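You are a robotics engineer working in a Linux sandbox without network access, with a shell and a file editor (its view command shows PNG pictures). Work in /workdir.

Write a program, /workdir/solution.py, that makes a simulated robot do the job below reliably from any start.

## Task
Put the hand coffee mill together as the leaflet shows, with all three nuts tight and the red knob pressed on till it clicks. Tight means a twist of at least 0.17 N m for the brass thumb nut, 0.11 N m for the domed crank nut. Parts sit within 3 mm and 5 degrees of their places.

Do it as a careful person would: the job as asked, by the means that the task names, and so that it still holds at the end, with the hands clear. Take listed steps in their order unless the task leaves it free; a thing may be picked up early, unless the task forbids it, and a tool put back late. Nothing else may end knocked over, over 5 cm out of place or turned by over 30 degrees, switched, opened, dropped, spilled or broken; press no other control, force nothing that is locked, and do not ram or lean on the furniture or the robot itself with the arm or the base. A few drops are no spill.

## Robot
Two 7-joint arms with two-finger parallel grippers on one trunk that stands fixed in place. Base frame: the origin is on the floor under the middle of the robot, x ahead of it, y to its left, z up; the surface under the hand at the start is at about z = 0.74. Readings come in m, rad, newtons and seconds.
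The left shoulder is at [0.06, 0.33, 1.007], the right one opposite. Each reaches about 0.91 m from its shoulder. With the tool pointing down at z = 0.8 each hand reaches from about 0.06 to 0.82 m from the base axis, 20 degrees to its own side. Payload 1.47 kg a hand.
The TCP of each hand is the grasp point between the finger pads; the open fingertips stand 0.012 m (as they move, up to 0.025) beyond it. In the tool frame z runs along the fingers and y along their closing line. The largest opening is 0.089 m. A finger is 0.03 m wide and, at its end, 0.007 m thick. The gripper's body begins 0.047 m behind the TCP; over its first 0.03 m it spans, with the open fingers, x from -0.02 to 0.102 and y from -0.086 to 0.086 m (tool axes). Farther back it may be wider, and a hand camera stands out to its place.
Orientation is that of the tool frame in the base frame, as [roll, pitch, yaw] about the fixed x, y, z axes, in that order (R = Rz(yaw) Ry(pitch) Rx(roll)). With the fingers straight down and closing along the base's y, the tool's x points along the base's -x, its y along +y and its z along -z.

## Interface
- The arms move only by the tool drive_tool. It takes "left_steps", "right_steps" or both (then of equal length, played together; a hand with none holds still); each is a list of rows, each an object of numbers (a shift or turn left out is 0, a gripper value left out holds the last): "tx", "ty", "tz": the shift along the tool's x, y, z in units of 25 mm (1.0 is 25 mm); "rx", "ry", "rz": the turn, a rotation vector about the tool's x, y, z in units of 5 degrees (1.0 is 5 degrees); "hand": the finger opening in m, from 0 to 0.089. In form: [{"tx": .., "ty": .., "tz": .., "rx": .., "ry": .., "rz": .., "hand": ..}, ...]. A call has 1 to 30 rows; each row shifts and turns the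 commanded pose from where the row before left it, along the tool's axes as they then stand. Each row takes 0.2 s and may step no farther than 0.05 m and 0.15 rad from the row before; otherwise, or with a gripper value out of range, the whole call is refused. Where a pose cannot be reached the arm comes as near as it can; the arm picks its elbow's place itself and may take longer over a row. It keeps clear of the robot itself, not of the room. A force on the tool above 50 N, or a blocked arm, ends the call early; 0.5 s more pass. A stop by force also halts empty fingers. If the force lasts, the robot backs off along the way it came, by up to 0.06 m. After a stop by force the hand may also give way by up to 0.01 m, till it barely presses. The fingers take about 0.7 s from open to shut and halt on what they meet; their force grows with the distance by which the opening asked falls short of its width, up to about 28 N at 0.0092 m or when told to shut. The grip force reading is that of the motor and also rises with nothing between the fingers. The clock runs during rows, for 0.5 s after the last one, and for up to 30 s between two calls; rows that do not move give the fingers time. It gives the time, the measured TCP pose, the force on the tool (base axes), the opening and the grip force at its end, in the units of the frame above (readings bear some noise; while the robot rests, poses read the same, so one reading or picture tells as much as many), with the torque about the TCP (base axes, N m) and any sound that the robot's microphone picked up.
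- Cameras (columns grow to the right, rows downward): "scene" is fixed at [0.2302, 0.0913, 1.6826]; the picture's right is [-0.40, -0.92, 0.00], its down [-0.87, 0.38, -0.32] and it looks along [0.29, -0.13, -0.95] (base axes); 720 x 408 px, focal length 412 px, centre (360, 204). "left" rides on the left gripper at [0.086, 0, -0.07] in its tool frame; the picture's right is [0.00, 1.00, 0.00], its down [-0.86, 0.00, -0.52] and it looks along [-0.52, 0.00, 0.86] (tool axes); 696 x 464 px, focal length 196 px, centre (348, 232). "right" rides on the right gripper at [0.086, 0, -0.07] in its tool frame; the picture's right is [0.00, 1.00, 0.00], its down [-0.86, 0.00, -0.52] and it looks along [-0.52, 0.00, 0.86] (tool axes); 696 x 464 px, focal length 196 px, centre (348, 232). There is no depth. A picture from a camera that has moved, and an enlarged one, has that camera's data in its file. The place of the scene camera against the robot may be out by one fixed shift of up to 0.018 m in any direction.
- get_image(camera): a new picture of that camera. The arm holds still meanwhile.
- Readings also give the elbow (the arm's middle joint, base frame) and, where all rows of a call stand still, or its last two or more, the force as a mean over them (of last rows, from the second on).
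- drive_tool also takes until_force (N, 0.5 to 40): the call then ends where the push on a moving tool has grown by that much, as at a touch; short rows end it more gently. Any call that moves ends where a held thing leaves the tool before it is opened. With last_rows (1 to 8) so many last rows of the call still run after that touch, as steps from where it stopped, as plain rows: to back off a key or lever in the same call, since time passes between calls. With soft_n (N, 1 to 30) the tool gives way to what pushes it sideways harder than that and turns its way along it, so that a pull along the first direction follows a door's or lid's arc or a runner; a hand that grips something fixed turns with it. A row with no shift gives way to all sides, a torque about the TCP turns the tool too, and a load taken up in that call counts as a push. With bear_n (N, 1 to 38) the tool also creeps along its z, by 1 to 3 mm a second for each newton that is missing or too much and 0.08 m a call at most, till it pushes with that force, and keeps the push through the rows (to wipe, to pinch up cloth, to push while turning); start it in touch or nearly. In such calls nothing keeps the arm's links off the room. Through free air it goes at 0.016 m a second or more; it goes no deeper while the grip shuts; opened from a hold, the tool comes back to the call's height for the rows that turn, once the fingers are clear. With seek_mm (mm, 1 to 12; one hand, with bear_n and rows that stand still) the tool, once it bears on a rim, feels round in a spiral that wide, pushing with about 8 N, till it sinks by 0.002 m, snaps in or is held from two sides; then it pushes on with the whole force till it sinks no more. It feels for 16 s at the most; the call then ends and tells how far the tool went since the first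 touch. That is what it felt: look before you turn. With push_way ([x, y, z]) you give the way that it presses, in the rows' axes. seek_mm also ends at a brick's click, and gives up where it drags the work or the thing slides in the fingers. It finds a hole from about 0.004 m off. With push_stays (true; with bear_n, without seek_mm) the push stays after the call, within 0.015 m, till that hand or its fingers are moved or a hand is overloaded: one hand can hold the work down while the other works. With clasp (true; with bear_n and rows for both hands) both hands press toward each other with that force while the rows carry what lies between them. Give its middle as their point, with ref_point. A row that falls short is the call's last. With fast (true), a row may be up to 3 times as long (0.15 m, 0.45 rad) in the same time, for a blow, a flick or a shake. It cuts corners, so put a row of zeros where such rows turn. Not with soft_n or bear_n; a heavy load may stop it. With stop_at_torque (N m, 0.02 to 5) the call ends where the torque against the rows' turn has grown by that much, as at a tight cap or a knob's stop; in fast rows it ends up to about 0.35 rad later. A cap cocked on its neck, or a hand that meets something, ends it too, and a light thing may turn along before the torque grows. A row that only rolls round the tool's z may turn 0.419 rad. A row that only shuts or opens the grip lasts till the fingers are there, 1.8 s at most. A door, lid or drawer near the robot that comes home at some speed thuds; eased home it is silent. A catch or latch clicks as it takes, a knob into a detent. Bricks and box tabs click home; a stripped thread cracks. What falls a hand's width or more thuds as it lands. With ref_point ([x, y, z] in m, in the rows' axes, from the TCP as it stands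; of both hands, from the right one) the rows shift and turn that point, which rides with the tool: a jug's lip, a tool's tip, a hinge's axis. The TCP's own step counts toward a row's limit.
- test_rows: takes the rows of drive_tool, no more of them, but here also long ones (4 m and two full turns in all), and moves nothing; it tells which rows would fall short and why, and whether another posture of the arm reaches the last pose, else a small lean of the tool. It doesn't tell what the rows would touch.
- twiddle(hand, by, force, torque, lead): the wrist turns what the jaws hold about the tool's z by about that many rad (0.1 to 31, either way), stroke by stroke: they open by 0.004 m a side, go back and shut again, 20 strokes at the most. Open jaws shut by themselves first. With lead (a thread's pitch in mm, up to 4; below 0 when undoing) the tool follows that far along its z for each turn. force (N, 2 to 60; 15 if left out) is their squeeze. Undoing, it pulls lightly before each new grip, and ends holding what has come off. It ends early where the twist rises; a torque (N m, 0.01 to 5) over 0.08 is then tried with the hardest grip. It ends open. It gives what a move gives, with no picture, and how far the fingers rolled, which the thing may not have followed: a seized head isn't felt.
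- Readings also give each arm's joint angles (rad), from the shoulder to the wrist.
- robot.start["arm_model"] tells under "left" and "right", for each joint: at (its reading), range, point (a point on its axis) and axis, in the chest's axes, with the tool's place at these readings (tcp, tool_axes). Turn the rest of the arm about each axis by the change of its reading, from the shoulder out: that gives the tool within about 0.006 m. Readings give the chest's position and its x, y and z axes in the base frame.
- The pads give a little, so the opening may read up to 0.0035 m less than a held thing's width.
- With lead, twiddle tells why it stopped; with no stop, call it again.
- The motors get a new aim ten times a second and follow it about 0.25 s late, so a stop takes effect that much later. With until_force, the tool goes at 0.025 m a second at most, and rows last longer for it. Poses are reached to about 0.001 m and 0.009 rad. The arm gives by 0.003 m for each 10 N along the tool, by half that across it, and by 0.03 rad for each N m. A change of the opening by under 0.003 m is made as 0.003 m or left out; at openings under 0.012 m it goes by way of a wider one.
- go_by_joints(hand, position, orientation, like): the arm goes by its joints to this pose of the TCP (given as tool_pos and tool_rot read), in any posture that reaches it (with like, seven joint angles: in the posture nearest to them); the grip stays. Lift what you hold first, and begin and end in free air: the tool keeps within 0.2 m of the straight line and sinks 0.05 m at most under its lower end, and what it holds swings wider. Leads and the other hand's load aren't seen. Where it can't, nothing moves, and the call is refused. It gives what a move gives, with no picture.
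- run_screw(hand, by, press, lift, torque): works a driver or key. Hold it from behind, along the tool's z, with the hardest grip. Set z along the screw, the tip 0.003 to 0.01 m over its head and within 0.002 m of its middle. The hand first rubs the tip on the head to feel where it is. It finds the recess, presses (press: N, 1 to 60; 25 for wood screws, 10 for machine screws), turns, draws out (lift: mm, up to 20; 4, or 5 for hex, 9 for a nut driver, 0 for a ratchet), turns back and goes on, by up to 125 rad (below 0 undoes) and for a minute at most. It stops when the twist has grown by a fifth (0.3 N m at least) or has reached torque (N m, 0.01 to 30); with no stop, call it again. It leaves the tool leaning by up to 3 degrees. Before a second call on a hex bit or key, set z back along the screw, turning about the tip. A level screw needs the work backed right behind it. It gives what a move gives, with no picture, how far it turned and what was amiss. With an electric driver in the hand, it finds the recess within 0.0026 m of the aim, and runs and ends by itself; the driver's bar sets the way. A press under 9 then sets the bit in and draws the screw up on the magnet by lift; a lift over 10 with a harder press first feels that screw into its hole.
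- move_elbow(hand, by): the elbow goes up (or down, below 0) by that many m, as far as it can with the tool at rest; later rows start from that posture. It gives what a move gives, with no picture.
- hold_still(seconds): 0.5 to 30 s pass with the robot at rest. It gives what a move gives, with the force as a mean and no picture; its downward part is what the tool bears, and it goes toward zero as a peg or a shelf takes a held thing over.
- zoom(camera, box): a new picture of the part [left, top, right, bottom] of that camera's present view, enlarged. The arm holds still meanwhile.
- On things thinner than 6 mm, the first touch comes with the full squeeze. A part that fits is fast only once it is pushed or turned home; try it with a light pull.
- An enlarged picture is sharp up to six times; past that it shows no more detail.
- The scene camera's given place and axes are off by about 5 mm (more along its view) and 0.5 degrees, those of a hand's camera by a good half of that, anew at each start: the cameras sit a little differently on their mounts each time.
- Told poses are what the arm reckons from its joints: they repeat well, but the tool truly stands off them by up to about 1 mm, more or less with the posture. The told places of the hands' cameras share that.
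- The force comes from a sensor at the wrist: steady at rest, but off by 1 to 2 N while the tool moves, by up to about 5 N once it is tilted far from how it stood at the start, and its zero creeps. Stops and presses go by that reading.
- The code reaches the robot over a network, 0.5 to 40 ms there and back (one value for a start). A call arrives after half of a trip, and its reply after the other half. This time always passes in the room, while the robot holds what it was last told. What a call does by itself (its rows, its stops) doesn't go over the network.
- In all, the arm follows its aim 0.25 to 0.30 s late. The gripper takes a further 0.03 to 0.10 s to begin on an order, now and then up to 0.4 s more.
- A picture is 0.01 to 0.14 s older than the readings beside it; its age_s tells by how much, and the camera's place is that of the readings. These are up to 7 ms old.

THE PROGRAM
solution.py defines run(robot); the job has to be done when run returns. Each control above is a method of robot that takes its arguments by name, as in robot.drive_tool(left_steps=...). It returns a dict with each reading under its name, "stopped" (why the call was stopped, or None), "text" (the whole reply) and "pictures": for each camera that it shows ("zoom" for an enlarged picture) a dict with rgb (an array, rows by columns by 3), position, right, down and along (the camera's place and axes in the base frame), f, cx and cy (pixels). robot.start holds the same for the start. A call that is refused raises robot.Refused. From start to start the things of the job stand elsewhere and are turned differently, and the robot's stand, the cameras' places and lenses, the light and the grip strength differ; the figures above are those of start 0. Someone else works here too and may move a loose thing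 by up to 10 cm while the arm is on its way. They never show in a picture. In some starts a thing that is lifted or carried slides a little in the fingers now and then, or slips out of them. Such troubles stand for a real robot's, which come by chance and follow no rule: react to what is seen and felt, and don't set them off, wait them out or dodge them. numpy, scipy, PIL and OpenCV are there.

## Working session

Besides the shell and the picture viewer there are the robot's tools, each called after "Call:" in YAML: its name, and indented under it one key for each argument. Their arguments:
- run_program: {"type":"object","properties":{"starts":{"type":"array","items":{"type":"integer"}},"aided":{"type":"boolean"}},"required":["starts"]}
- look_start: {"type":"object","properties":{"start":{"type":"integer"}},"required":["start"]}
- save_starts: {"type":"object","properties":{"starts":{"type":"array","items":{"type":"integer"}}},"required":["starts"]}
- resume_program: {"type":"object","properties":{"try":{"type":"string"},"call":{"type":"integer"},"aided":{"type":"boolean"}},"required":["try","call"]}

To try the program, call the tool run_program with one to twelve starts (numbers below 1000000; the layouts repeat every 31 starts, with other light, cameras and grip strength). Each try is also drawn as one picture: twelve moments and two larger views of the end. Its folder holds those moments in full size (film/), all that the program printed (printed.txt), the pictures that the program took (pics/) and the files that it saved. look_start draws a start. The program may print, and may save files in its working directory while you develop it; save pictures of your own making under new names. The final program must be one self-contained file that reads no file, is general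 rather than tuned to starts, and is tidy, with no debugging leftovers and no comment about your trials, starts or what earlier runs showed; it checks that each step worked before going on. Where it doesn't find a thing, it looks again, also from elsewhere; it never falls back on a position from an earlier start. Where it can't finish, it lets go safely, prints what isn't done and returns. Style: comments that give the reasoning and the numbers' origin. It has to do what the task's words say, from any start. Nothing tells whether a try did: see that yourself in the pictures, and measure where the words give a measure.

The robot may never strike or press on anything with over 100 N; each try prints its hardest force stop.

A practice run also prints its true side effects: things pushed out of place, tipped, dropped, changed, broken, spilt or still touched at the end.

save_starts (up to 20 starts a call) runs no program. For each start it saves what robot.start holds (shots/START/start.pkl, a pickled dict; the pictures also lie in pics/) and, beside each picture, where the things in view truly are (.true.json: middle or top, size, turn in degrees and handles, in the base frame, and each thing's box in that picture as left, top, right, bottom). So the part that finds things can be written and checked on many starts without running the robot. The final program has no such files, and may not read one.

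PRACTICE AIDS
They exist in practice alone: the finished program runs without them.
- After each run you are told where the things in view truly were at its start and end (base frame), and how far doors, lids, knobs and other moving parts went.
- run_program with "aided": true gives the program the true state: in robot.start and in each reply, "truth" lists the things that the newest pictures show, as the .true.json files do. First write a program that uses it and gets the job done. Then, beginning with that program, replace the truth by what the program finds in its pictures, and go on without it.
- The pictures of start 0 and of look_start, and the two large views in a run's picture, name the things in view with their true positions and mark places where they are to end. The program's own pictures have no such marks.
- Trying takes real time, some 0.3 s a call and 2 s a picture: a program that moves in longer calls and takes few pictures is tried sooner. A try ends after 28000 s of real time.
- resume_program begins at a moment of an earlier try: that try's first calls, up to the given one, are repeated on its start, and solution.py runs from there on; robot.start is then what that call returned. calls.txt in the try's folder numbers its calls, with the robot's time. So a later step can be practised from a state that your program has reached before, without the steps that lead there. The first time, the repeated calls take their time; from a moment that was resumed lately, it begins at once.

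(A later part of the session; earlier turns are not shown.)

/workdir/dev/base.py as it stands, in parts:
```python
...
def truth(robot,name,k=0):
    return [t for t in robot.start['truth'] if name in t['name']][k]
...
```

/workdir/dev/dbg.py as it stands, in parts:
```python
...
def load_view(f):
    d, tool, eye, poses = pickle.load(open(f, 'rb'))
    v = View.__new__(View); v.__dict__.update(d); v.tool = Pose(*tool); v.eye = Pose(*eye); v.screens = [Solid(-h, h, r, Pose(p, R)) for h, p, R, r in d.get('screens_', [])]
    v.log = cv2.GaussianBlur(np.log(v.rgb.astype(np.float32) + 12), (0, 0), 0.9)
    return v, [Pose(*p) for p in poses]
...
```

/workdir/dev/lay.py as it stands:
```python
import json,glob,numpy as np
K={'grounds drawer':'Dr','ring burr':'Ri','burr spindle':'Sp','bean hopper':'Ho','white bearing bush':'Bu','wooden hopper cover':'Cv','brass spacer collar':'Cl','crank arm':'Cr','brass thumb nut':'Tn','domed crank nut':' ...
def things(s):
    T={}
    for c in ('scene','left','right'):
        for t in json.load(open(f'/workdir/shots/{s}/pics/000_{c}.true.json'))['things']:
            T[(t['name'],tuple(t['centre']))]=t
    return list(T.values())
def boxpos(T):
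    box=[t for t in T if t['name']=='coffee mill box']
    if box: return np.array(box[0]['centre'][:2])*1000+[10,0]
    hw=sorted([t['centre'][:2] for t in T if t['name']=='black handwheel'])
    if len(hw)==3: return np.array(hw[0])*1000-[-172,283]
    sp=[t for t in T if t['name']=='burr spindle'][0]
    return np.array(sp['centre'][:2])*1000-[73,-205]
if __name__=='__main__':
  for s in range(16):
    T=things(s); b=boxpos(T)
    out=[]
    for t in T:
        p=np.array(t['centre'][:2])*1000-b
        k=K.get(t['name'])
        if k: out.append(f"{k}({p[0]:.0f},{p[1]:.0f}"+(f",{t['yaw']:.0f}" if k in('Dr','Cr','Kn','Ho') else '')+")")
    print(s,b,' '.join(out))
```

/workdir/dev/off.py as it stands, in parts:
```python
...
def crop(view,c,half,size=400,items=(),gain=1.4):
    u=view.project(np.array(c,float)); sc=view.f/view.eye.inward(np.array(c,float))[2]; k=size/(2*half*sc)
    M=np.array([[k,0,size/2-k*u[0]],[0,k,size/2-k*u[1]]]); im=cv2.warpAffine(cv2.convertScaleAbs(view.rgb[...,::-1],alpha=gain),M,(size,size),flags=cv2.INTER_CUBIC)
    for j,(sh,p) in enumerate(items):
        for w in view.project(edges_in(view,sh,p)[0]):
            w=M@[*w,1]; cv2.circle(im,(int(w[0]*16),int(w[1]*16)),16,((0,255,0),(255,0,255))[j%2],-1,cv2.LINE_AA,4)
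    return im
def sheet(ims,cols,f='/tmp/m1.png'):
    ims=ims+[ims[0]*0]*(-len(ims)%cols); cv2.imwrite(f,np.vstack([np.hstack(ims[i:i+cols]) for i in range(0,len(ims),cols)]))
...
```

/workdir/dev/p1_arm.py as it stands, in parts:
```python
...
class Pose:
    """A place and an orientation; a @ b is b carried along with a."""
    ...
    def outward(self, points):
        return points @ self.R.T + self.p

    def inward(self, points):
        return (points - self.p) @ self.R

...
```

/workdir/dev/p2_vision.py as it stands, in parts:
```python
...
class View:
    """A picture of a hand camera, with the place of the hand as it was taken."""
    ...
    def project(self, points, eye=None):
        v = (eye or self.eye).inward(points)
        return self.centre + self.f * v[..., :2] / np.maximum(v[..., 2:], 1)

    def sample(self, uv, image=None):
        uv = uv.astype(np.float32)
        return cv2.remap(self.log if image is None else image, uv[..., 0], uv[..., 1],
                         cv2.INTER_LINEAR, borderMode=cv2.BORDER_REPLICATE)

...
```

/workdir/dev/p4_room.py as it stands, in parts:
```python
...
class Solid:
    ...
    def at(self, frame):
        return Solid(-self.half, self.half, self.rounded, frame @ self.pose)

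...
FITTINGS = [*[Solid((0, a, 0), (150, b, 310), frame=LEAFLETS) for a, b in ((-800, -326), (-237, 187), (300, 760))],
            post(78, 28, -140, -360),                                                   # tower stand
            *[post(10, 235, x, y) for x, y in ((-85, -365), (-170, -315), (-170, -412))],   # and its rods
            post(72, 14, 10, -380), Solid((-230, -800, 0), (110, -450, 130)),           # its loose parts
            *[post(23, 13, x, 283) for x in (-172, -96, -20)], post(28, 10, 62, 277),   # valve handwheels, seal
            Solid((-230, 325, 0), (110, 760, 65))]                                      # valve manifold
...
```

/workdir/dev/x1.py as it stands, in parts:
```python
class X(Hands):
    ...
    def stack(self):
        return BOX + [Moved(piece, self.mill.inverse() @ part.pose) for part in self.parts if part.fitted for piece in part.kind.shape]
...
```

View /tmp/m1.png

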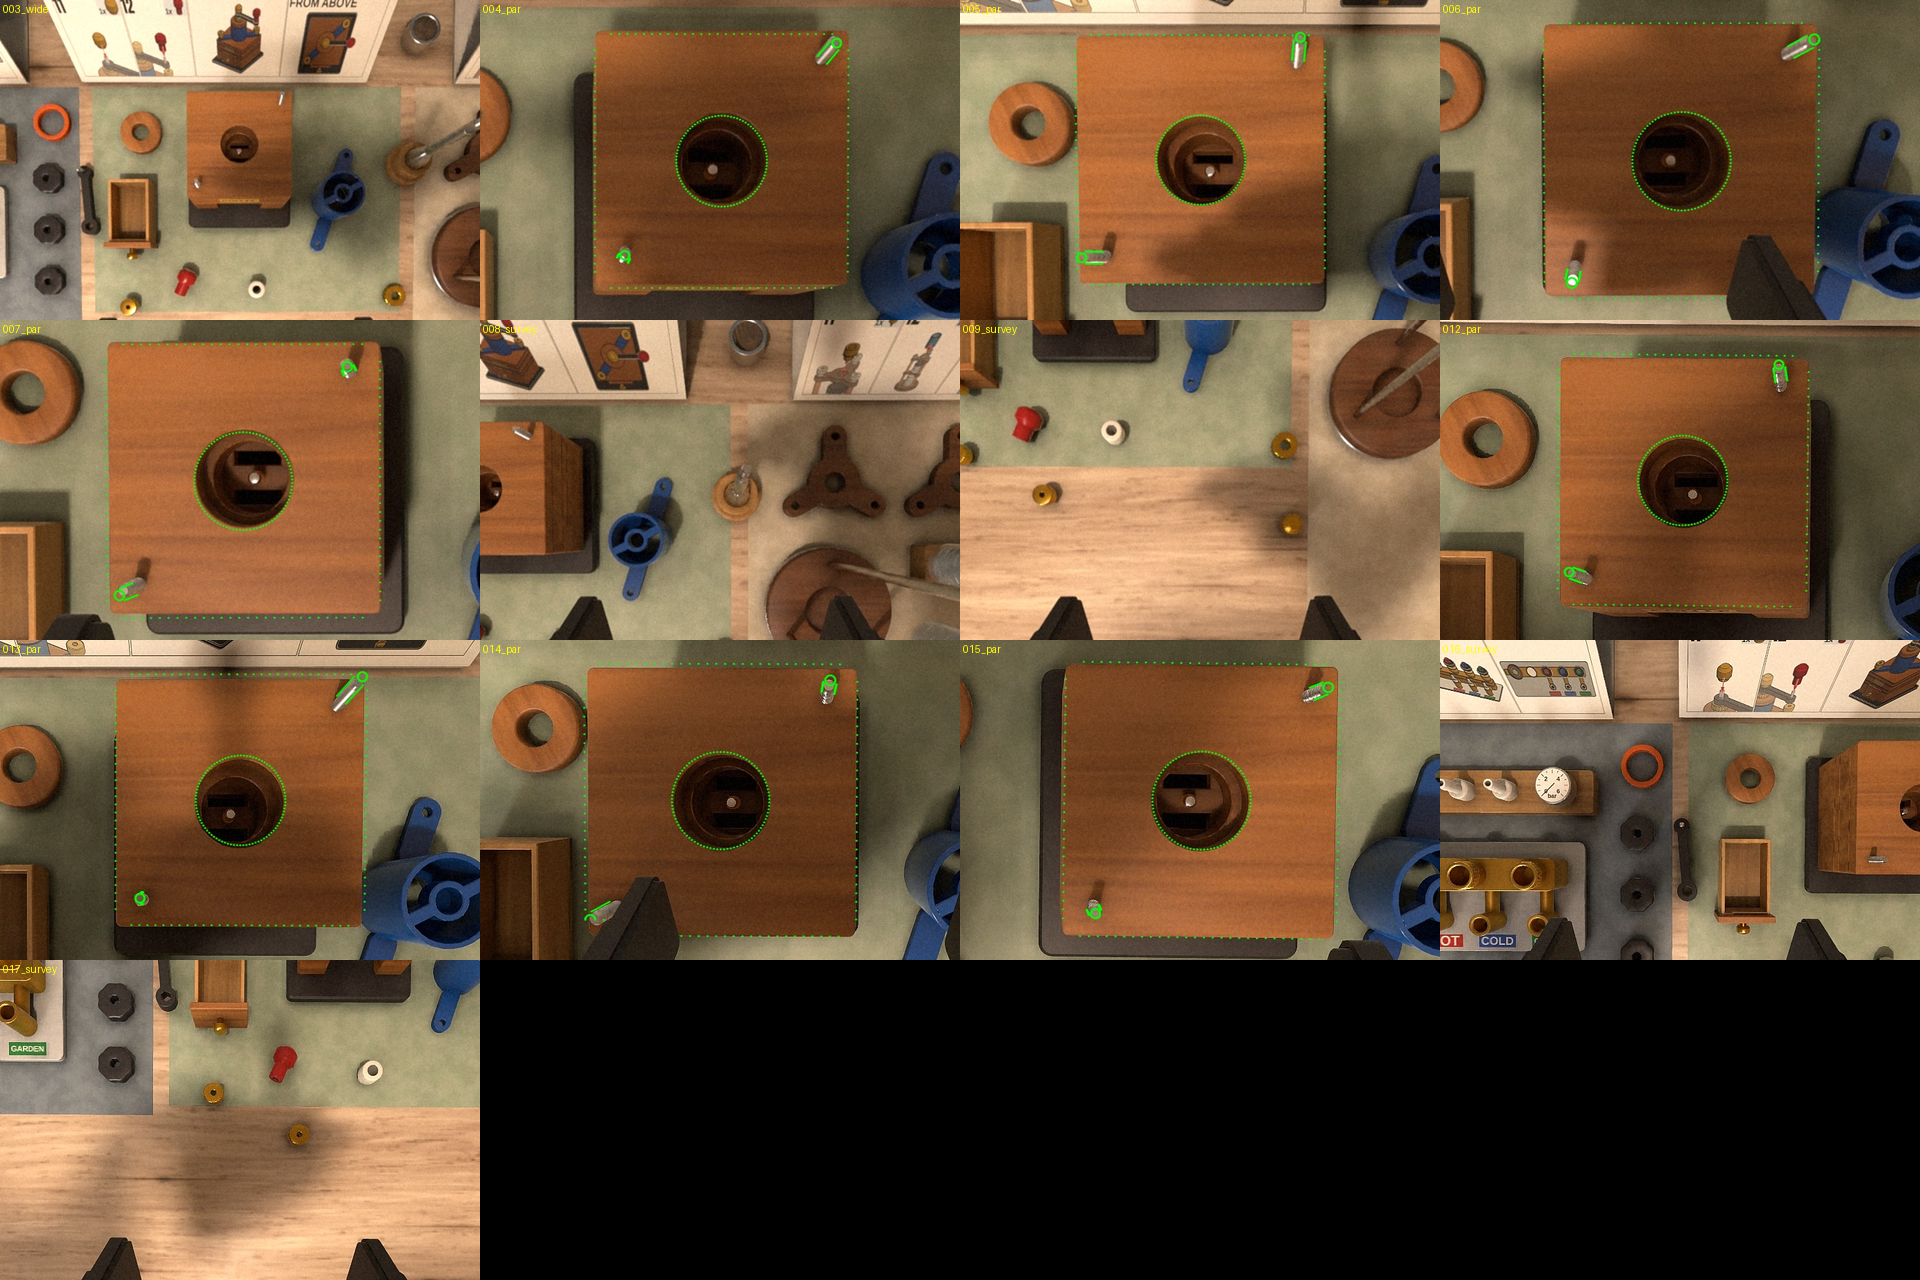

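```bash
cd /workdir; python3 - <<'EOF'
import sys; sys.path.insert(0,'dev')
from off import *
ims=[]
for s,c in ((36,[855,-297,752]),(38,[899,-394,752])):
    for n in (3,8):
        v,_=load_view(glob.glob(f'runs/037_start{s}/ov/{n:03d}_*.pkl')[0]); ims.append(crop(v,np.array(c)-[30,0,0],130,480))
for s in (5,7):
    im=cv2.imread(f'shots/{s}/pics/000_scene.png'); ims.append(cv2.resize(cv2.convertScaleAbs(im,alpha=1.3),(960,544))[:480,:480]); ims.append(cv2.resize(cv2.convertScaleAbs(im,alpha=1.3),(960,544))[:480,480:])
sheet(ims,4)
EOF
```

```text
(no output)
```

View /tmp/m1.png

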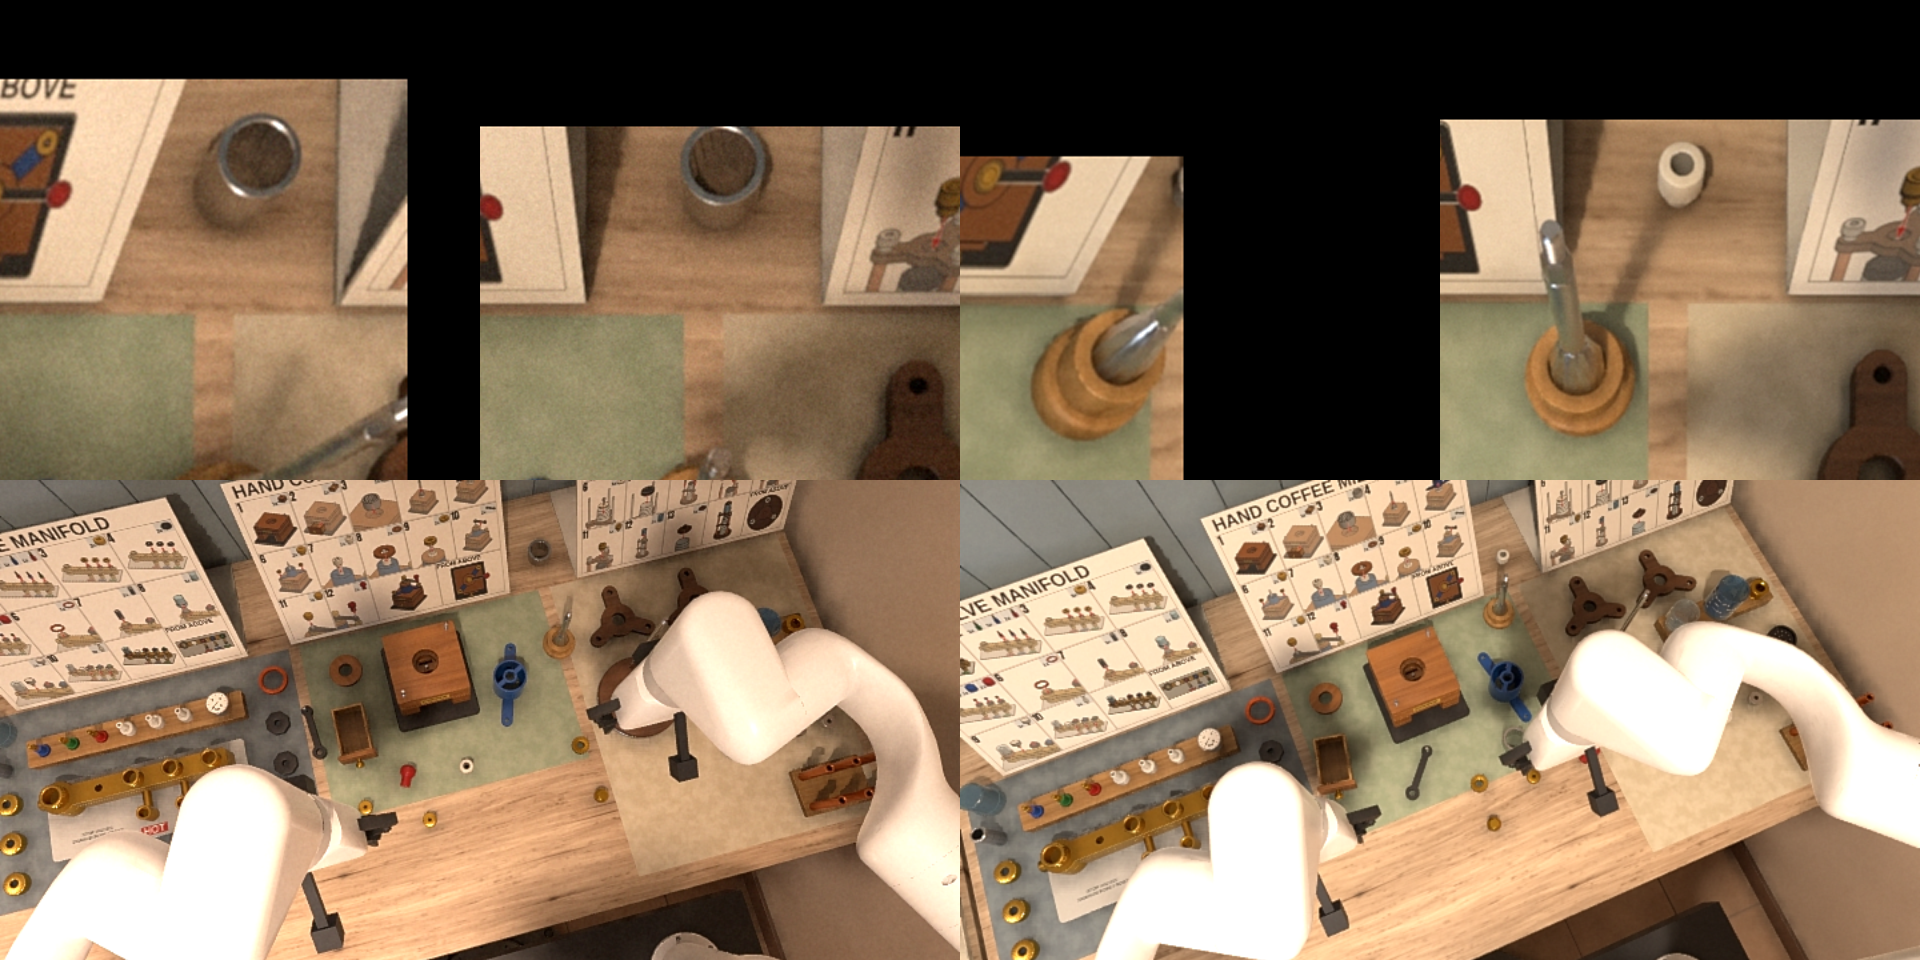

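```bash
cd /workdir; python3 - <<'EOF'
import sys; sys.path.insert(0,'dev')
from off import *
ims=[]
s=38
T,mill,cams=pickle.load(open(f'runs/037_start{s}/truth.pkl','rb')); M=Pose(mill)
def wire(im,v,S,k):
    h=S.half
    if S.rounded:
        a=np.linspace(0,2*np.pi,40)
        L=[np.c_[h[0]*np.cos(a),h[0]*np.sin(a),0*a+z] for z in (-h[2],h[2])]
    else:
        L=[]
        for ax in range(3):
            for s1 in (-1,1):
                for s2 in (-1,1):
                    a=np.zeros((20,3)); a[:,ax]=np.linspace(-1,1,20); a[:,(ax+1)%3]=s1; a[:,(ax+2)%3]=s2; L.append(a*h)
    for l in L:
        P=S.pose.outward(l); ok=(v.eye.inward(P)[:,2]>60)&(P[:,2]>738)
        if ok.sum()>1: cv2.polylines(im,[(v.project(P[ok])*k).astype(np.int32)],False,(0,255,0),1,cv2.LINE_AA)
fs=sorted(glob.glob(f'runs/037_start{s}/pics/*_right.json'))+sorted(glob.glob(f'runs/037_start{s}/pics/*_left.json'))
print(fs)
for f in fs:
    j=json.load(open(f)); 
    if '000_' in f: continue
    v=View.__new__(View); v.f=j['f']; v.centre=np.array([j['cx'],j['cy']])-.5; v.eye=Pose(np.array(j['position'])*1000,np.array([j['right'],j['down'],j['along']]).T)
    im=cv2.resize(cv2.convertScaleAbs(cv2.imread(f[:-4]+'png'),alpha=1.3),None,fx=1.4,fy=1.4,interpolation=cv2.INTER_CUBIC)
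    for S in FITTINGS: wire(im,v,S.at(M),1.4)
    ims.append(im[:480])
sheet(ims,2)
EOF
```

```text
['runs/037_start38/pics/000_right.json', 'runs/037_start38/pics/011_right.json', 'runs/037_start38/pics/024_right.json', 'runs/037_start38/pics/028_right.json', 'runs/037_start38/pics/000_left.json', 'runs/037_start38/pics/049_left.json', 'runs/037_start38/pics/052_left.json']
```

View /tmp/m1.png

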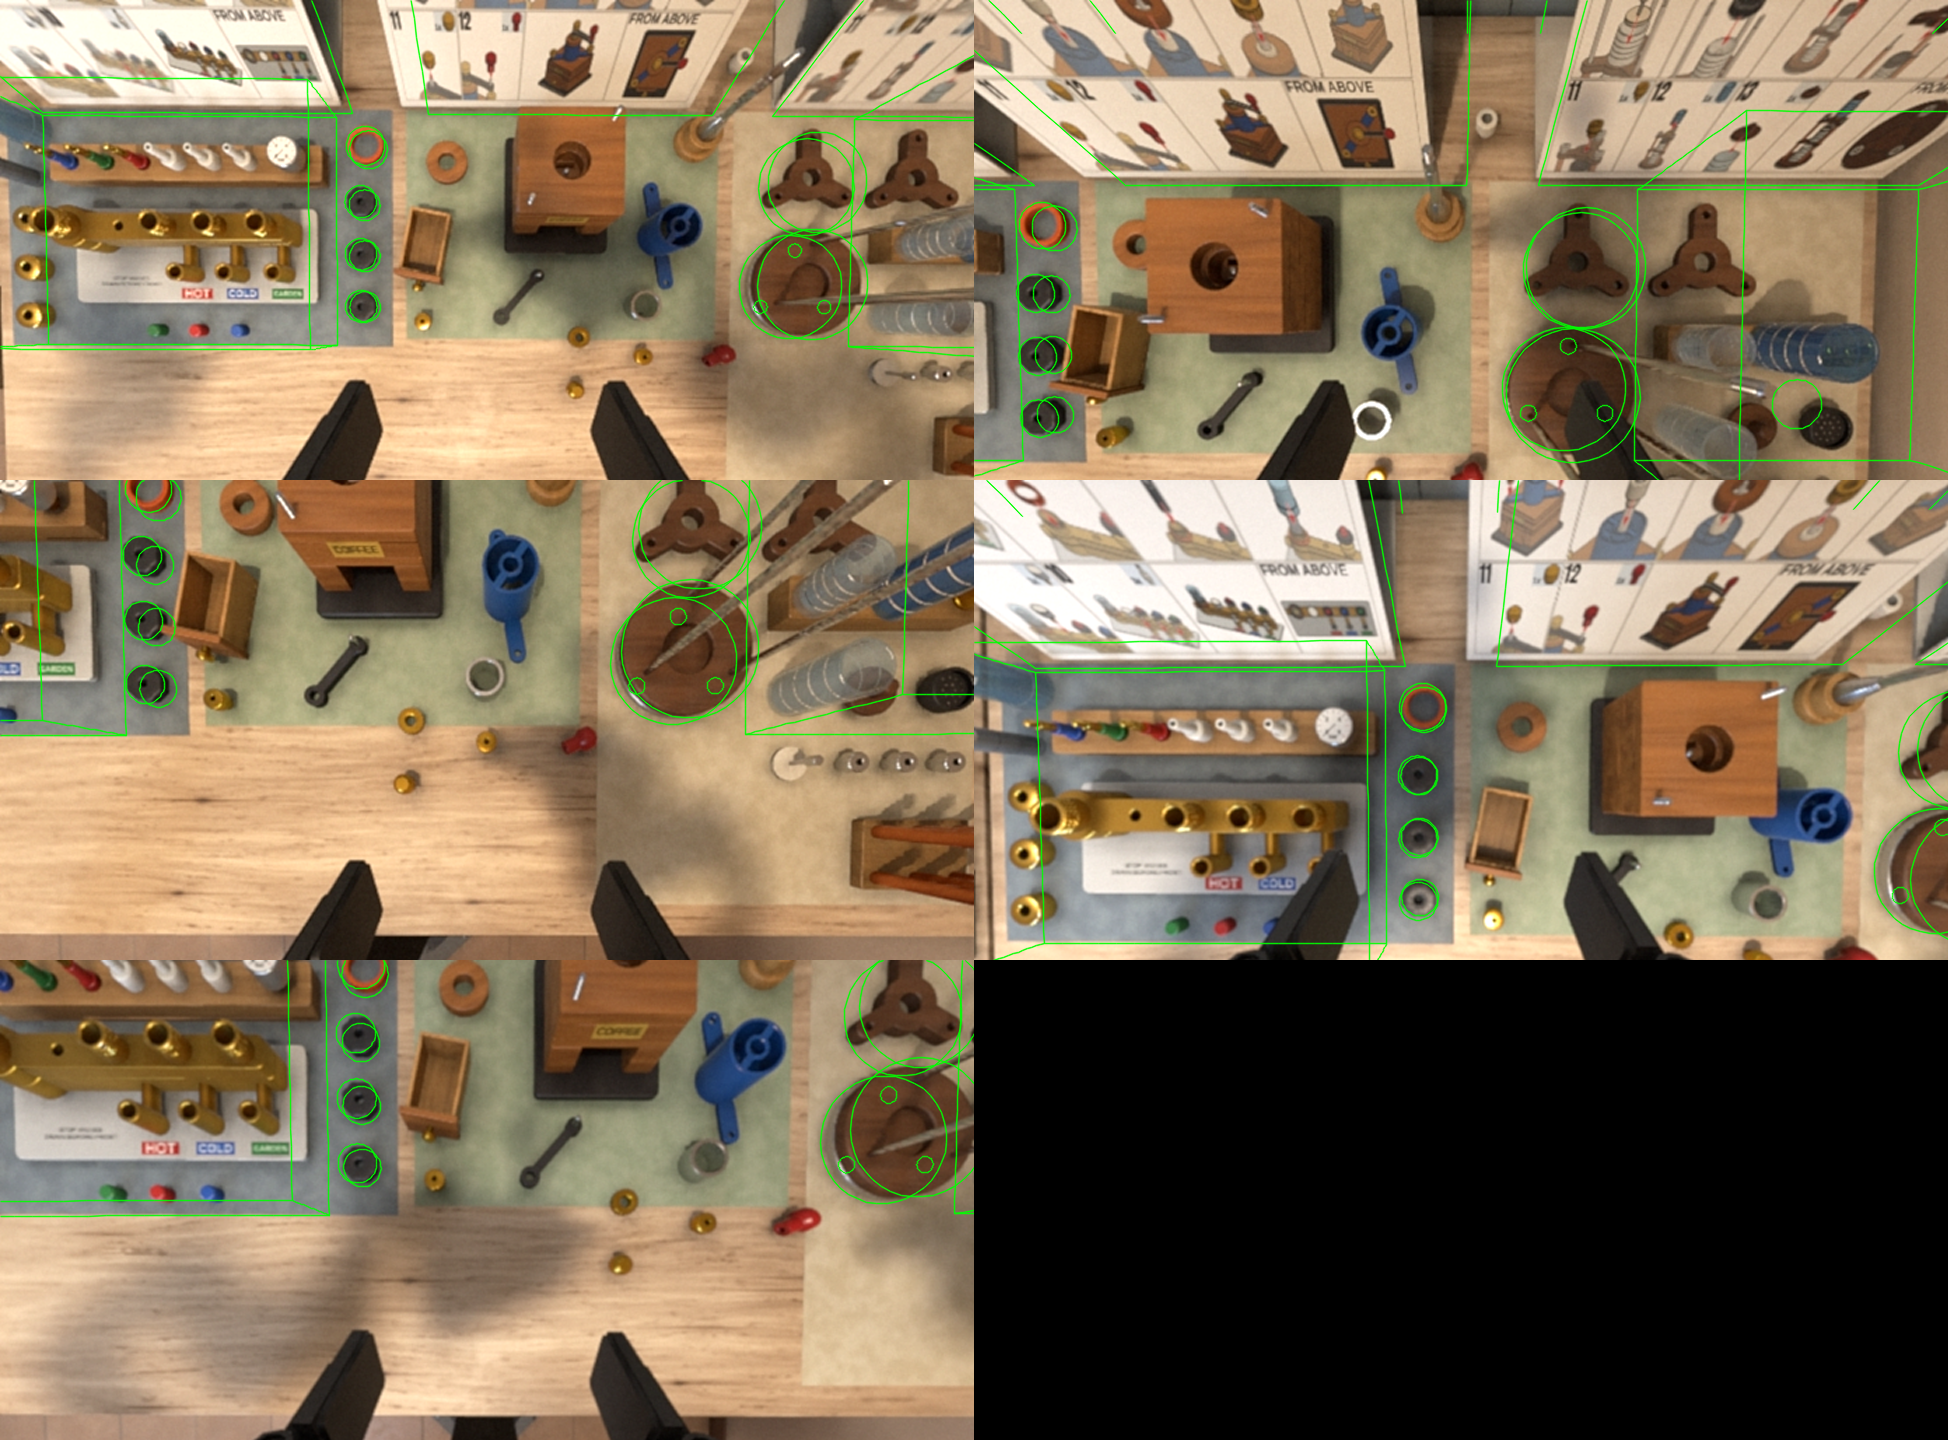

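```bash
cd /workdir; python3 - <<'EOF'
import sys; sys.path.insert(0,'dev')
from off import *
def rect(s,n,c,hx,hy,z,k):
    T,mill,cams=pickle.load(open(f'runs/037_start{s}/truth.pkl','rb'))
    v,_=load_view(glob.glob(f'runs/037_start{s}/ov/{n:03d}_*.pkl')[0])
    xs=np.arange(c[0]+hx,c[0]-hx,-1/k); ys=np.arange(c[1]+hy,c[1]-hy,-1/k)
    G=np.stack(np.meshgrid(xs,ys,[z],indexing='ij'),-1)[:,:,0]+mill
    im=cv2.convertScaleAbs(v.sample(v.project(G),np.ascontiguousarray(v.rgb[...,::-1])),alpha=1.3)
    for x in range(-400,400,20):
        r=int((xs[0]-x)*k); cv2.line(im,(0,r),(10 if x%100 else 2000,r),(0,255,0),1); cv2.putText(im,str(x),(12,r),0,.35,(0,255,255))
    for y in range(-600,600,20):
        r=int((ys[0]-y)*k); cv2.line(im,(r,0),(r,10 if y%100 else 2000),(0,255,0),1); cv2.putText(im,str(y),(r-12,22),0,.33,(0,255,255))
    return im
sheet([rect(38,8,(80,-270),130,160,0,2),rect(38,16,(80,260),130,160,0,2),rect(38,9,(-130,-330),130,160,20,2),rect(35,8,(-30,-300),130,160,20,2),rect(35,9,(-130,-330),130,160,20,2),rect(32,8,(80,-270),130,160,26,2)],3)
EOF
```

```text
(no output)
```

View /tmp/m1.png

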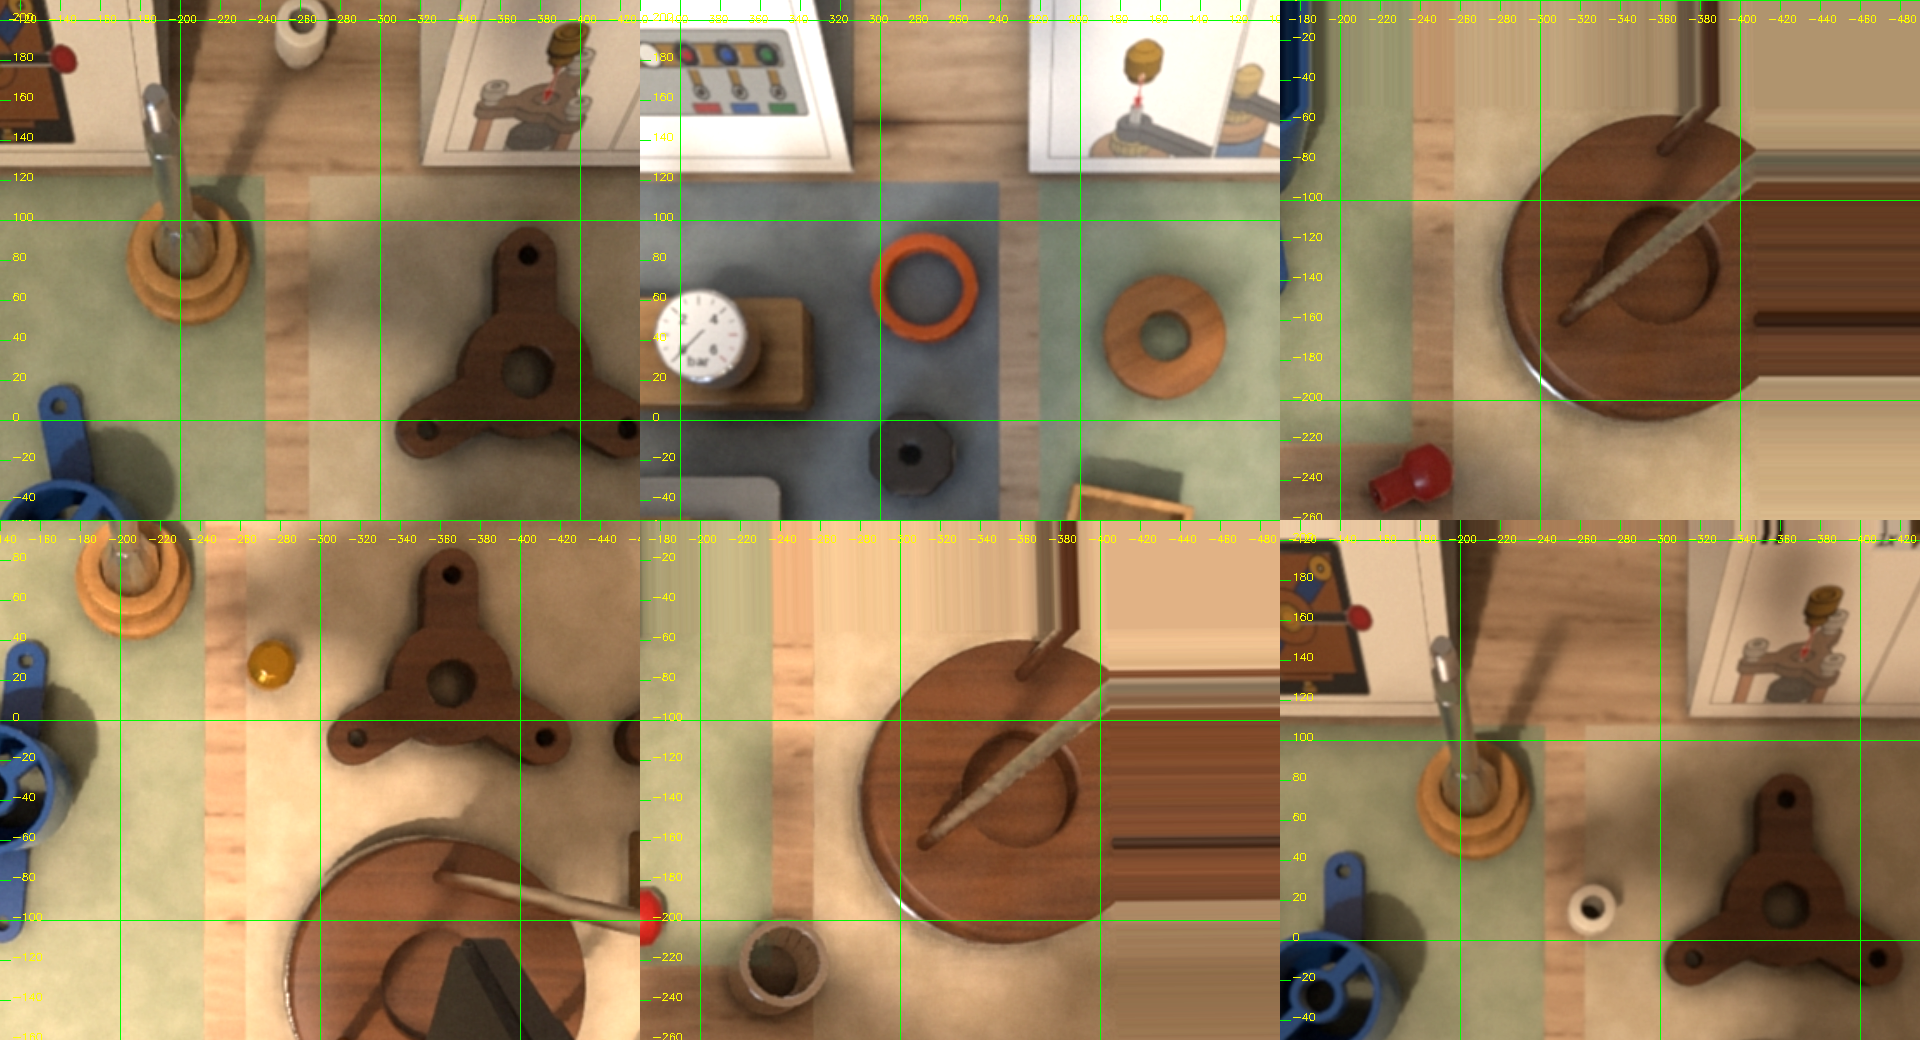

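```bash
cd /workdir; for r in 022 025 026 029 030; do echo "#### $r"; awk '/^def fixcam/{f=1;next} f' runs/${r}_start0/solution.py | sed -n '6,200p'; done | cut -c1-230; echo; awk '/^class X/{f=1} f' runs/022_start0/solution.py | cut -c1-230 | tail -60
```

```text
#### 022
#### 025

def run(robot):
    job = restore(X, robot, '/workdir/runs/024_start0/state_319.pkl')
    job.put(job.get(collar), Pose([0, 0, 149]), 43, 35)
    log(tr(job, 'collar'), tr(job, 'mill box'))
    arm = job.busy
    for dx, dz in ((0, 100), (-30, 100)):
        arm.move(arm.aim + (job.at(184).p + [dx, 0, dz] - (arm.aim @ arm.camera).p))
        show('hex', arm.look(job.at(170).p, 18))
    part = job.get(crank)
    arm, seat, view = job.hover(part, Pose([0, 0, 159], yawed(deg(-76 + 2))), 33)
    show('hex', arm.look(job.at(170).p, 18)); show('crank', arm.look((arm.tool @ arm.held).p, 18))
    job.seat_p, job.seat_R = seat.p, seat.R
    save(job, 'crank hover')
#### 026

def run(robot):
    job = restore(X, robot, '/workdir/runs/025_start0/state_367.pkl')
    arm = job.busy; part = arm.load
    job.lower(arm, part, Pose(job.seat_p, job.seat_R), 33, 25)
    log(tr(job, 'crank arm'), tr(job, 'spindle'))
    job.put(job.get(domed_nut), Pose([0, 0, 169]), 24, 15)
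    log(tr(job, 'domed'), tr(job, 'crank arm'))
#### 029

def run(robot):
    job = restore(X, robot, '/workdir/runs/028_start0/state_473.pkl')
    arm, other = job.arms
    seat = job.seat + [0.5, 0.5, 0]
    hold = domed_nut.hold(0, deg(30))
    P = lambda b: Pose(seat + 2 * UP, yawed(b)) @ hold
    B = deg(np.arange(-25, -90, -8)); b = B[0]
    f, l = heading(b), heading(b + np.pi / 2)
    cyc = [(3, 1), (-5, 1), (-13, 1), (-13, 0), (-13, -1), (-5, -1), (3, -1), (11, -1), (11, 0), (11, 1)]
    stops = 0
    for k in range(12):
        arm.grip(30); arm.move(P(b))
        save(job, 'stroke')
        arm.drive([P(c) for c in B], hand=0, stop_at_torque=0.18); stops += bool(arm.stopped)
        log(tr(job, 'domed'), tr(job, 'crank arm'), job.robot.last['right_contact_force'])
        if stops == 3: break
        if not arm.stopped:
            arm.grip(30); arm.move(P(b)); arm.move(P(b) + 11 * f)
            for k in range(2): arm.drive([P(b) + a * f + 7 * c * l for a, c in cyc * 3])
            arm.move(P(b))
    arm.grip(34); arm.move(arm.aim + 50 * UP)
    other.move(other.aim - 70 * heading(0))
    log(tr(job, 'mill box'), tr(job, 'crank arm'))
    job.helper = None; job.park(other); job.busy = arm
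    save(job, 'tight')
#### 030

def run(robot):
    job = restore(X, robot, '/workdir/runs/028_start0/state_473.pkl')
    arm, other = job.arms
    seat = job.seat + [0.5, 0.5, 0]
    hold = domed_nut.hold(0, deg(30))
    P = lambda b: Pose(seat + 2 * UP, yawed(b)) @ hold
    B = deg(np.arange(-25, -90, -8)); b = B[0]
    f, l = heading(b), heading(b + np.pi / 2)
    cyc = [(3, 1), (-5, 1), (-13, 1), (-13, 0), (-13, -1), (-5, -1), (3, -1), (11, -1), (11, 0), (11, 1)]
    stops = 0
    for k in range(12):
        arm.grip(30); arm.move(P(b))
        save(job, 'stroke')
        arm.drive([P(c) for c in B], hand=0, stop_at_torque=0.18); stops += bool(arm.stopped)
        log(tr(job, 'domed'), tr(job, 'crank arm'))
        if stops == 3: break
        if not arm.stopped:
            arm.grip(30); arm.move(P(b)); arm.move(P(b) + 11 * f)
            for k in range(2): arm.drive([P(b) + a * f + 7 * c * l for a, c in cyc * 3])
            arm.move(P(b))
    arm.grip(34); arm.move(arm.aim + 50 * UP)
    other.move(other.aim - 70 * heading(0))
    log(tr(job, 'mill box'), tr(job, 'crank arm'))
    job.helper = None; job.park(other); job.busy = arm
    save(job, 'tight')

            log('cal', arm.side, arm.camera.p - CAMERA.p, spin_of(arm.camera.R @ CAMERA.R.T) * 1000, sup)
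            for v in views: show('fing', v)
    def get(self, kind): return [p for p in self.parts if p.kind is kind and not p.fitted][0]
    def put(self, part, seat, rise, target, tpose, depth, keep=False):
        goals = part.kind.alike(seat)
        plan = self.plan(part, goals, rise * UP)
        arm = plan[0]
        self.pick(part, *plan)
        self.gauge(arm, arm.look((arm.tool @ arm.held).p, part.kind.radius + 5))
        cost, q = rate(arm, [g @ arm.held.inverse() for g in goals], part.kind.opening, self.solids(arm, part), rise * UP)
        goal = goals[cost.argmin()]
        tool = goal @ arm.held.inverse()
        F = level_frame(tool); out = F[:, 0] * np.sign(F[:, 0] @ tool.R[:, 0])
        back = part.kind.width / 2 + 25
        self.travel(arm, tool + (rise + 8) * UP - back * out, q[cost.argmin()])
        view = arm.look((arm.tool @ arm.held).p + back / 2 * out, 55)
        self.gauge(arm, view)
        t2, sup = fit([view], target, tpose, [3, 3, 0, 0, 0, 0.01], search=3)
        log('target', t2.p - tpose.p, np.degrees(t2.yaw - tpose.yaw), sup); show('target', view, (target, t2))
        goal = t2 @ tpose.inverse() @ goal
        tool = goal @ arm.held.inverse()
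        arm.move(tool + rise * UP); arm.move(tool + (depth + 3) * UP, step=4, until_force=5)
        save(self, 'above ' + part.kind.name)
        arm.move(tool + -6 * UP, step=1.5, until_force=4)
        log('seat', part.kind.name, self.mill.inward((arm.tool @ arm.held).p), (arm.tool @ arm.held).p - goal.p)
        if keep: return arm, goal
        self.release(arm, rise + 10); part.fitted = True
        view = arm.look(part.pose.p, 60)
        p2, sup = fit([view], part.kind.shape, part.pose, [2, 2, 2, 0, 0, 0.02])
        log('after', self.mill.inward(p2.p), sup); show('after', view, (part.kind.shape, p2))
        save(self, part.kind.name)


def run(robot):
    job = restore(X, robot, '/workdir/runs/021_start0/state_240.pkl')
    arm = job.busy; seat, b = job.seat, job.b
    hold = thumb_nut.hold(0, deg(30))
    P = lambda b: Pose(seat, yawed(b)) @ hold
    f, l = heading(b), heading(b + np.pi / 2)
    s = 4.5
    cyc = [(3, 1), (-8, 1), (-17, 1), (-17, 0), (-17, -1), (-6, -1), (5, -1), (14, -1), (14, 0), (14, 1)]
    arm.move(P(b) + 14 * f); arm.move(P(b) + 14 * f + s * l)
    log(tr(job, 'thumb', seat))
    for k in range(3):
        arm.drive([P(b) + a * f + s * c * l for a, c in cyc * 3]); log(tr(job, 'thumb', seat))
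    arm.move(P(b)); log(tr(job, 'mill box'))
    B = deg([80, 75, 70, 65, 60, 55, 50])
    for k in range(4):
        arm.drive([P(c) for c in B], hand=0, stop_at_torque=0.24); log(tr(job, 'thumb', seat))
        arm.grip(32); arm.move(P(B[0]))
    arm.move(arm.aim + 70 * UP)
    log(tr(job, 'mill box'))
    save(job, 'nut 2 tight')
    at = lambda z, x=0, y=0, yaw=0: job.mill @ Pose([x, y, z], yawed(yaw))
    job.put(job.get(bush), at(126.5), 66, TIP, at(184), 58)
    log(tr(job, 'bush'), tr(job, 'spindle'))
    job.put(job.get(cover), at(135), 57, TIP, at(184), 49)
    log(tr(job, 'cover'))
    job.put(job.get(collar), at(149.5), 43, TIP, at(184), 35)
    log(tr(job, 'collar'))
```

```bash
cd /workdir; tail -48 runs/030_start0/log.txt | cut -c1-210; echo; tail -32 runs/022_start0/log.txt | cut -c1-210
```

```text
   #482 t725.6 l drive 9  p[662.9 -36.2 944.4] F[0.2, 0.1, 0.4] M[0.0, 0.05, -0.03] w29.6
   #483 t726.4 l drive 1  p[672.9 -42.3 943.7] F[0.3, -0.1, 0.7] M[0.02, 0.1, -0.02] w29.6
   #484 t733.0 l drive 30  p[675.3 -37.9 944.5] F[-0.8, -2.3, 1.2] M[-0.02, 0.08, 0.01] w29.9
   #485 t739.5 l drive 30  p[674.5 -37.6 944.1] F[-0.8, -2.6, 0.4] M[-0.04, 0.07, 0.0] w29.9
   #486 t740.3 l drive 1  p[663.1 -36.7 944.4] F[0.2, 0.1, 1.1] M[0.04, 0.09, -0.01] w29.6
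   #487 t741.1 l drive 1  p[663.  -37.  944.2] F[0.3, 0.2, 0.5] M[0.0, 0.08, -0.03] w29.6
   #488 t741.8 l drive 1  p[663.  -37.  944.1] F[0.3, 0.1, 0.6] M[0.01, 0.08, -0.03] w29.6
== saved stroke call 488 clock 741.8
   #489 t744.4 l drive 9 {'stop_at_torque': 0.18} p[667.9 -33.5 943.6] F[-1.5, -0.8, 0.5] M[-0.01, 0.07, 0.04] w24.8
[([0.668, -0.038, 0.925], 178.0)] [([0.666, -0.077, 0.91], -93.0)]
   #494 t745.5 l drive 1  p[668.  -33.4 943.6] F[-0.2, 0.1, 0.6] M[0.03, -0.02, 0.04] w29.9
   #495 t747.9 l drive 9  p[663.4 -36.  943.9] F[0.4, 0.6, 0.3] M[-0.06, 0.07, -0.06] w29.9
   #496 t748.6 l drive 1  p[672.9 -42.2 943.8] F[0.2, 0.2, 0.5] M[0.0, 0.06, -0.03] w29.9
   #497 t755.2 l drive 30  p[675.2 -36.9 943.5] F[-0.6, -1.4, 0.3] M[-0.03, 0.09, -0.03] w30.4
   #498 t761.8 l drive 30  p[675.1 -37.1 943.8] F[-0.5, -2.4, 0.4] M[0.0, 0.06, 0.01] w30.8
   #499 t762.5 l drive 1  p[663.6 -36.5 943.7] F[0.3, 0.1, 0.6] M[0.02, 0.09, -0.02] w29.9
   #500 t763.3 l drive 1  p[663.2 -37.  943.7] F[0.3, 0.1, 0.6] M[0.02, 0.08, -0.02] w29.9
   #501 t764.0 l drive 1  p[663.2 -37.  943.7] F[0.1, -0.1, 0.7] M[0.04, 0.06, 0.0] w29.9
== saved stroke call 501 clock 764.0
   #502 t767.0 l drive 9 {'stop_at_torque': 0.18} p[667.9 -33.7 943.2] F[-1.0, 0.0, 0.7] M[0.07, 0.05, 0.06] w24.8
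[([0.668, -0.038, 0.923], 115.0)] [([0.666, -0.077, 0.91], -93.0)]
   #507 t768.2 l drive 1  p[667.9 -34.  944.5] F[-0.3, 0.0, 0.6] M[0.03, -0.02, 0.04] w29.6
   #508 t770.7 l drive 9  p[663.  -36.6 944.7] F[0.1, 0.1, 0.7] M[0.01, 0.06, -0.02] w29.6
   #509 t771.5 l drive 1  p[672.9 -41.3 943.6] F[0.1, 0.1, 0.4] M[0.01, 0.05, -0.03] w29.6
   #510 t778.0 l drive 30  p[674.4 -37.1 944.4] F[-0.6, -2.2, 0.6] M[-0.03, 0.07, -0.01] w29.9
   #511 t784.6 l drive 30  p[674.6 -37.5 944.2] F[-0.8, -2.7, 0.9] M[-0.03, 0.06, 0.01] w29.9
   #512 t785.5 l drive 1  p[662.7 -36.9 944.5] F[0.1, 0.1, 0.6] M[0.0, 0.06, -0.02] w29.6
   #513 t786.3 l drive 1  p[662.6 -37.4 944.3] F[0.1, 0.2, 0.8] M[-0.01, 0.06, -0.03] w29.6
   #514 t787.0 l drive 1  p[662.6 -37.4 944.4] F[0.2, 0.2, 0.7] M[0.0, 0.08, -0.02] w29.6
== saved stroke call 514 clock 787.0
   #515 t789.0 l drive 9 {'stop_at_torque': 0.18} p[665.  -35.  944.3] F[-0.2, -0.1, 0.9] M[-0.02, 0.04, 0.0] w24.8 stopped in row 5 (left hand): the torque grew by the amount asked; the commanded pose is now t
[([0.669, -0.039, 0.922], 85.0)] [([0.667, -0.077, 0.912], -93.0)]
   #520 t790.1 l drive 1  p[665.1 -34.9 944.2] F[-0.2, 0.1, 0.7] M[0.02, 0.0, 0.0] w30.4
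   #521 t791.5 l drive 4  p[664.  -36.5 944.9] F[0.1, 0.3, 0.8] M[0.0, 0.07, -0.02] w30.4
== saved stroke call 521 clock 791.5
   #522 t793.2 l drive 9 {'stop_at_torque': 0.18} p[663.4 -36.3 944.5] F[-0.8, -0.5, 1.2] M[-0.08, 0.1, -0.03] w24.8 stopped in row 4 (left hand): the torque grew by the amount asked; the commanded pose is now 
[([0.668, -0.039, 0.922], 77.0)] [([0.666, -0.078, 0.912], -93.0)]
   #527 t794.3 l drive 1  p[663.8 -35.4 944.2] F[0.0, 0.1, 0.9] M[0.03, 0.05, -0.02] w29.6
   #528 t795.3 l drive 2  p[663.6 -37.3 943.9] F[-0.1, 0.2, 0.5] M[0.02, 0.03, 0.0] w29.6
== saved stroke call 528 clock 795.3
   #529 t796.9 l drive 9 {'stop_at_torque': 0.18} p[664.9 -35.7 944.6] F[-0.6, -0.5, 0.9] M[-0.06, 0.1, -0.05] w24.8 stopped in row 4 (left hand): the torque grew by the amount asked; the commanded pose is now 
[([0.669, -0.039, 0.922], 74.0)] [([0.667, -0.077, 0.913], -94.0)]
   #534 t798.0 l drive 1  p[665.2 -35.2 944.6] F[-0.3, 0.1, 0.7] M[0.02, 0.01, -0.01] w33.7
   #535 t799.1 l drive 2  p[665.4 -35.6 993.8] F[0.0, 0.1, 0.9] M[0.03, 0.06, -0.02] w33.7
   #536 t800.1 r drive 2  p[ 558.  -122.6  908.1] F[0.2, -0.3, 0.7] M[0.0, 0.11, 0.04] w0.0
[([0.659, -0.038, 0.791], -92.0)] [([0.662, -0.078, 0.912], -97.0)]
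   #541 t805.2 r go_by 0  p[ 309.7 -400.5 1070.2] F[0.1, 0.0, 0.3] M[-0.01, 0.03, -0.01] w0.0
== saved tight call 541 clock 805.2

   #293 t472.0 l drive 30 {'until_force': 4} p[663.9 -34.  951. ] F[-0.1, 0.1, 1.2] M[0.03, 0.05, -0.02] w23.6 stopped in row 18 (left hand): TOUCH
seat bush [ -1.82  -1.45 167.42] [ 1.75 -0.34 40.92]
   #294 t473.1 l drive 1  p[664.1 -34.1 951. ] F[0.1, 0.1, 0.6] M[0.02, 0.05, -0.03] w34.0
   #295 t474.8 l drive 6  p[ 663.1  -34.3 1027.4] F[0.0, -0.2, 0.5] M[0.05, 0.03, -0.01] w34.0
after [ -1.97  -1.39 167.25] 0.24387695
== saved bush call 296 clock 474.8
[([0.667, -0.038, 0.877], 170.0)] [([0.667, -0.038, 0.86], -76.0)]
plan cover 4.894015075911433 ('left', np.float64(29.999999999999993), np.float64(-4.0))
   #301 t478.2 l go_by 0  p[702.6 134.5 826.4] F[0.3, 0.3, 0.2] M[-0.01, 0.07, -0.05] w34.0
   #302 t479.4 l drive 1  p[702.7 133.8 828.1] F[0.3, 0.2, 0.7] M[0.0, 0.08, -0.04] w70.0
look cover [707.83 133.97 740.  ] [ 1.83 -0.03 -0.  ] 0.0 0.36652246
   #304 t480.5 l drive 1  p[704.8 134.  818.7] F[0.2, 0.2, 0.5] M[-0.02, 0.06, -0.05] w70.0
   #305 t483.3 l drive 11 {'until_force': 6} p[703.6 133.7 769.1] F[0.1, 0.0, 0.6] M[0.01, 0.05, -0.02] w70.0
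   #306 t485.0 l drive 1  p[703.5 133.9 768.9] F[0.1, 0.0, 0.6] M[0.02, 0.06, -0.03] w60.0
   #307 t486.5 l drive 5  p[703.8 133.8 828.6] F[0.3, -0.1, 0.3] M[0.01, 0.08, -0.03] w60.0
gauge cover [ 1.03 -0.   -3.42] [0.   5.69 0.  ] 0.8477081
   #309 t488.9 l go_by 0  p[ 606.5    1.8 1022.4] F[-0.1, -0.3, 0.5] M[0.07, 0.02, -0.01] w60.0
   #310 t489.9 l go_by 0  p[620.   -6.8 972.7] F[0.1, -0.1, 0.4] M[0.05, 0.04, -0.02] w60.0
gauge cover [-0.11 -0.03 -0.17] [-0.31  4.69 -0.  ] 0.82045454
target [-3.27  1.26 -0.  ] -1.2883605855553179e-12 0.47783047
   #312 t491.1 l drive 2  p[664.6 -32.3 964.3] F[0.0, -0.1, 0.2] M[0.04, 0.04, -0.02] w60.0
   #313 t492.1 l drive 2 {'until_force': 5} p[664.6 -32.4 959.6] F[0.2, -0.1, 0.3] M[0.03, 0.06, -0.03] w60.0
== saved above cover call 313 clock 492.1
   #314 t498.7 l drive 30 {'until_force': 4} p[665.3 -32.8 917.7] F[-0.2, 0.2, 3.2] M[-0.01, 0.02, -0.03] w60.0
   #315 t500.0 l drive 9 {'until_force': 4} p[665.4 -32.9 917.7] F[-0.3, 0.1, 1.3] M[0.04, 0.02, -0.01] w60.0 stopped in row 4 (left hand): TOUCH
seat cover [ -1.77   0.46 145.19] [ 1.49 -0.79 10.19]
   #316 t500.9 l drive 1  p[665.4 -32.9 917.5] F[-0.1, -0.3, 0.4] M[0.05, 0.01, 0.0] w70.0
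   #317 t502.5 l drive 5  p[665.1 -33.2 984.8] F[-0.1, 0.1, 0.1] M[0.02, 0.0, -0.03] w70.0
after [ -1.19  -0.39 144.11] 0.4334507
== saved cover call 318 clock 502.5
[([0.668, -0.035, 0.89], -29.0)]
plan collar inf None
```

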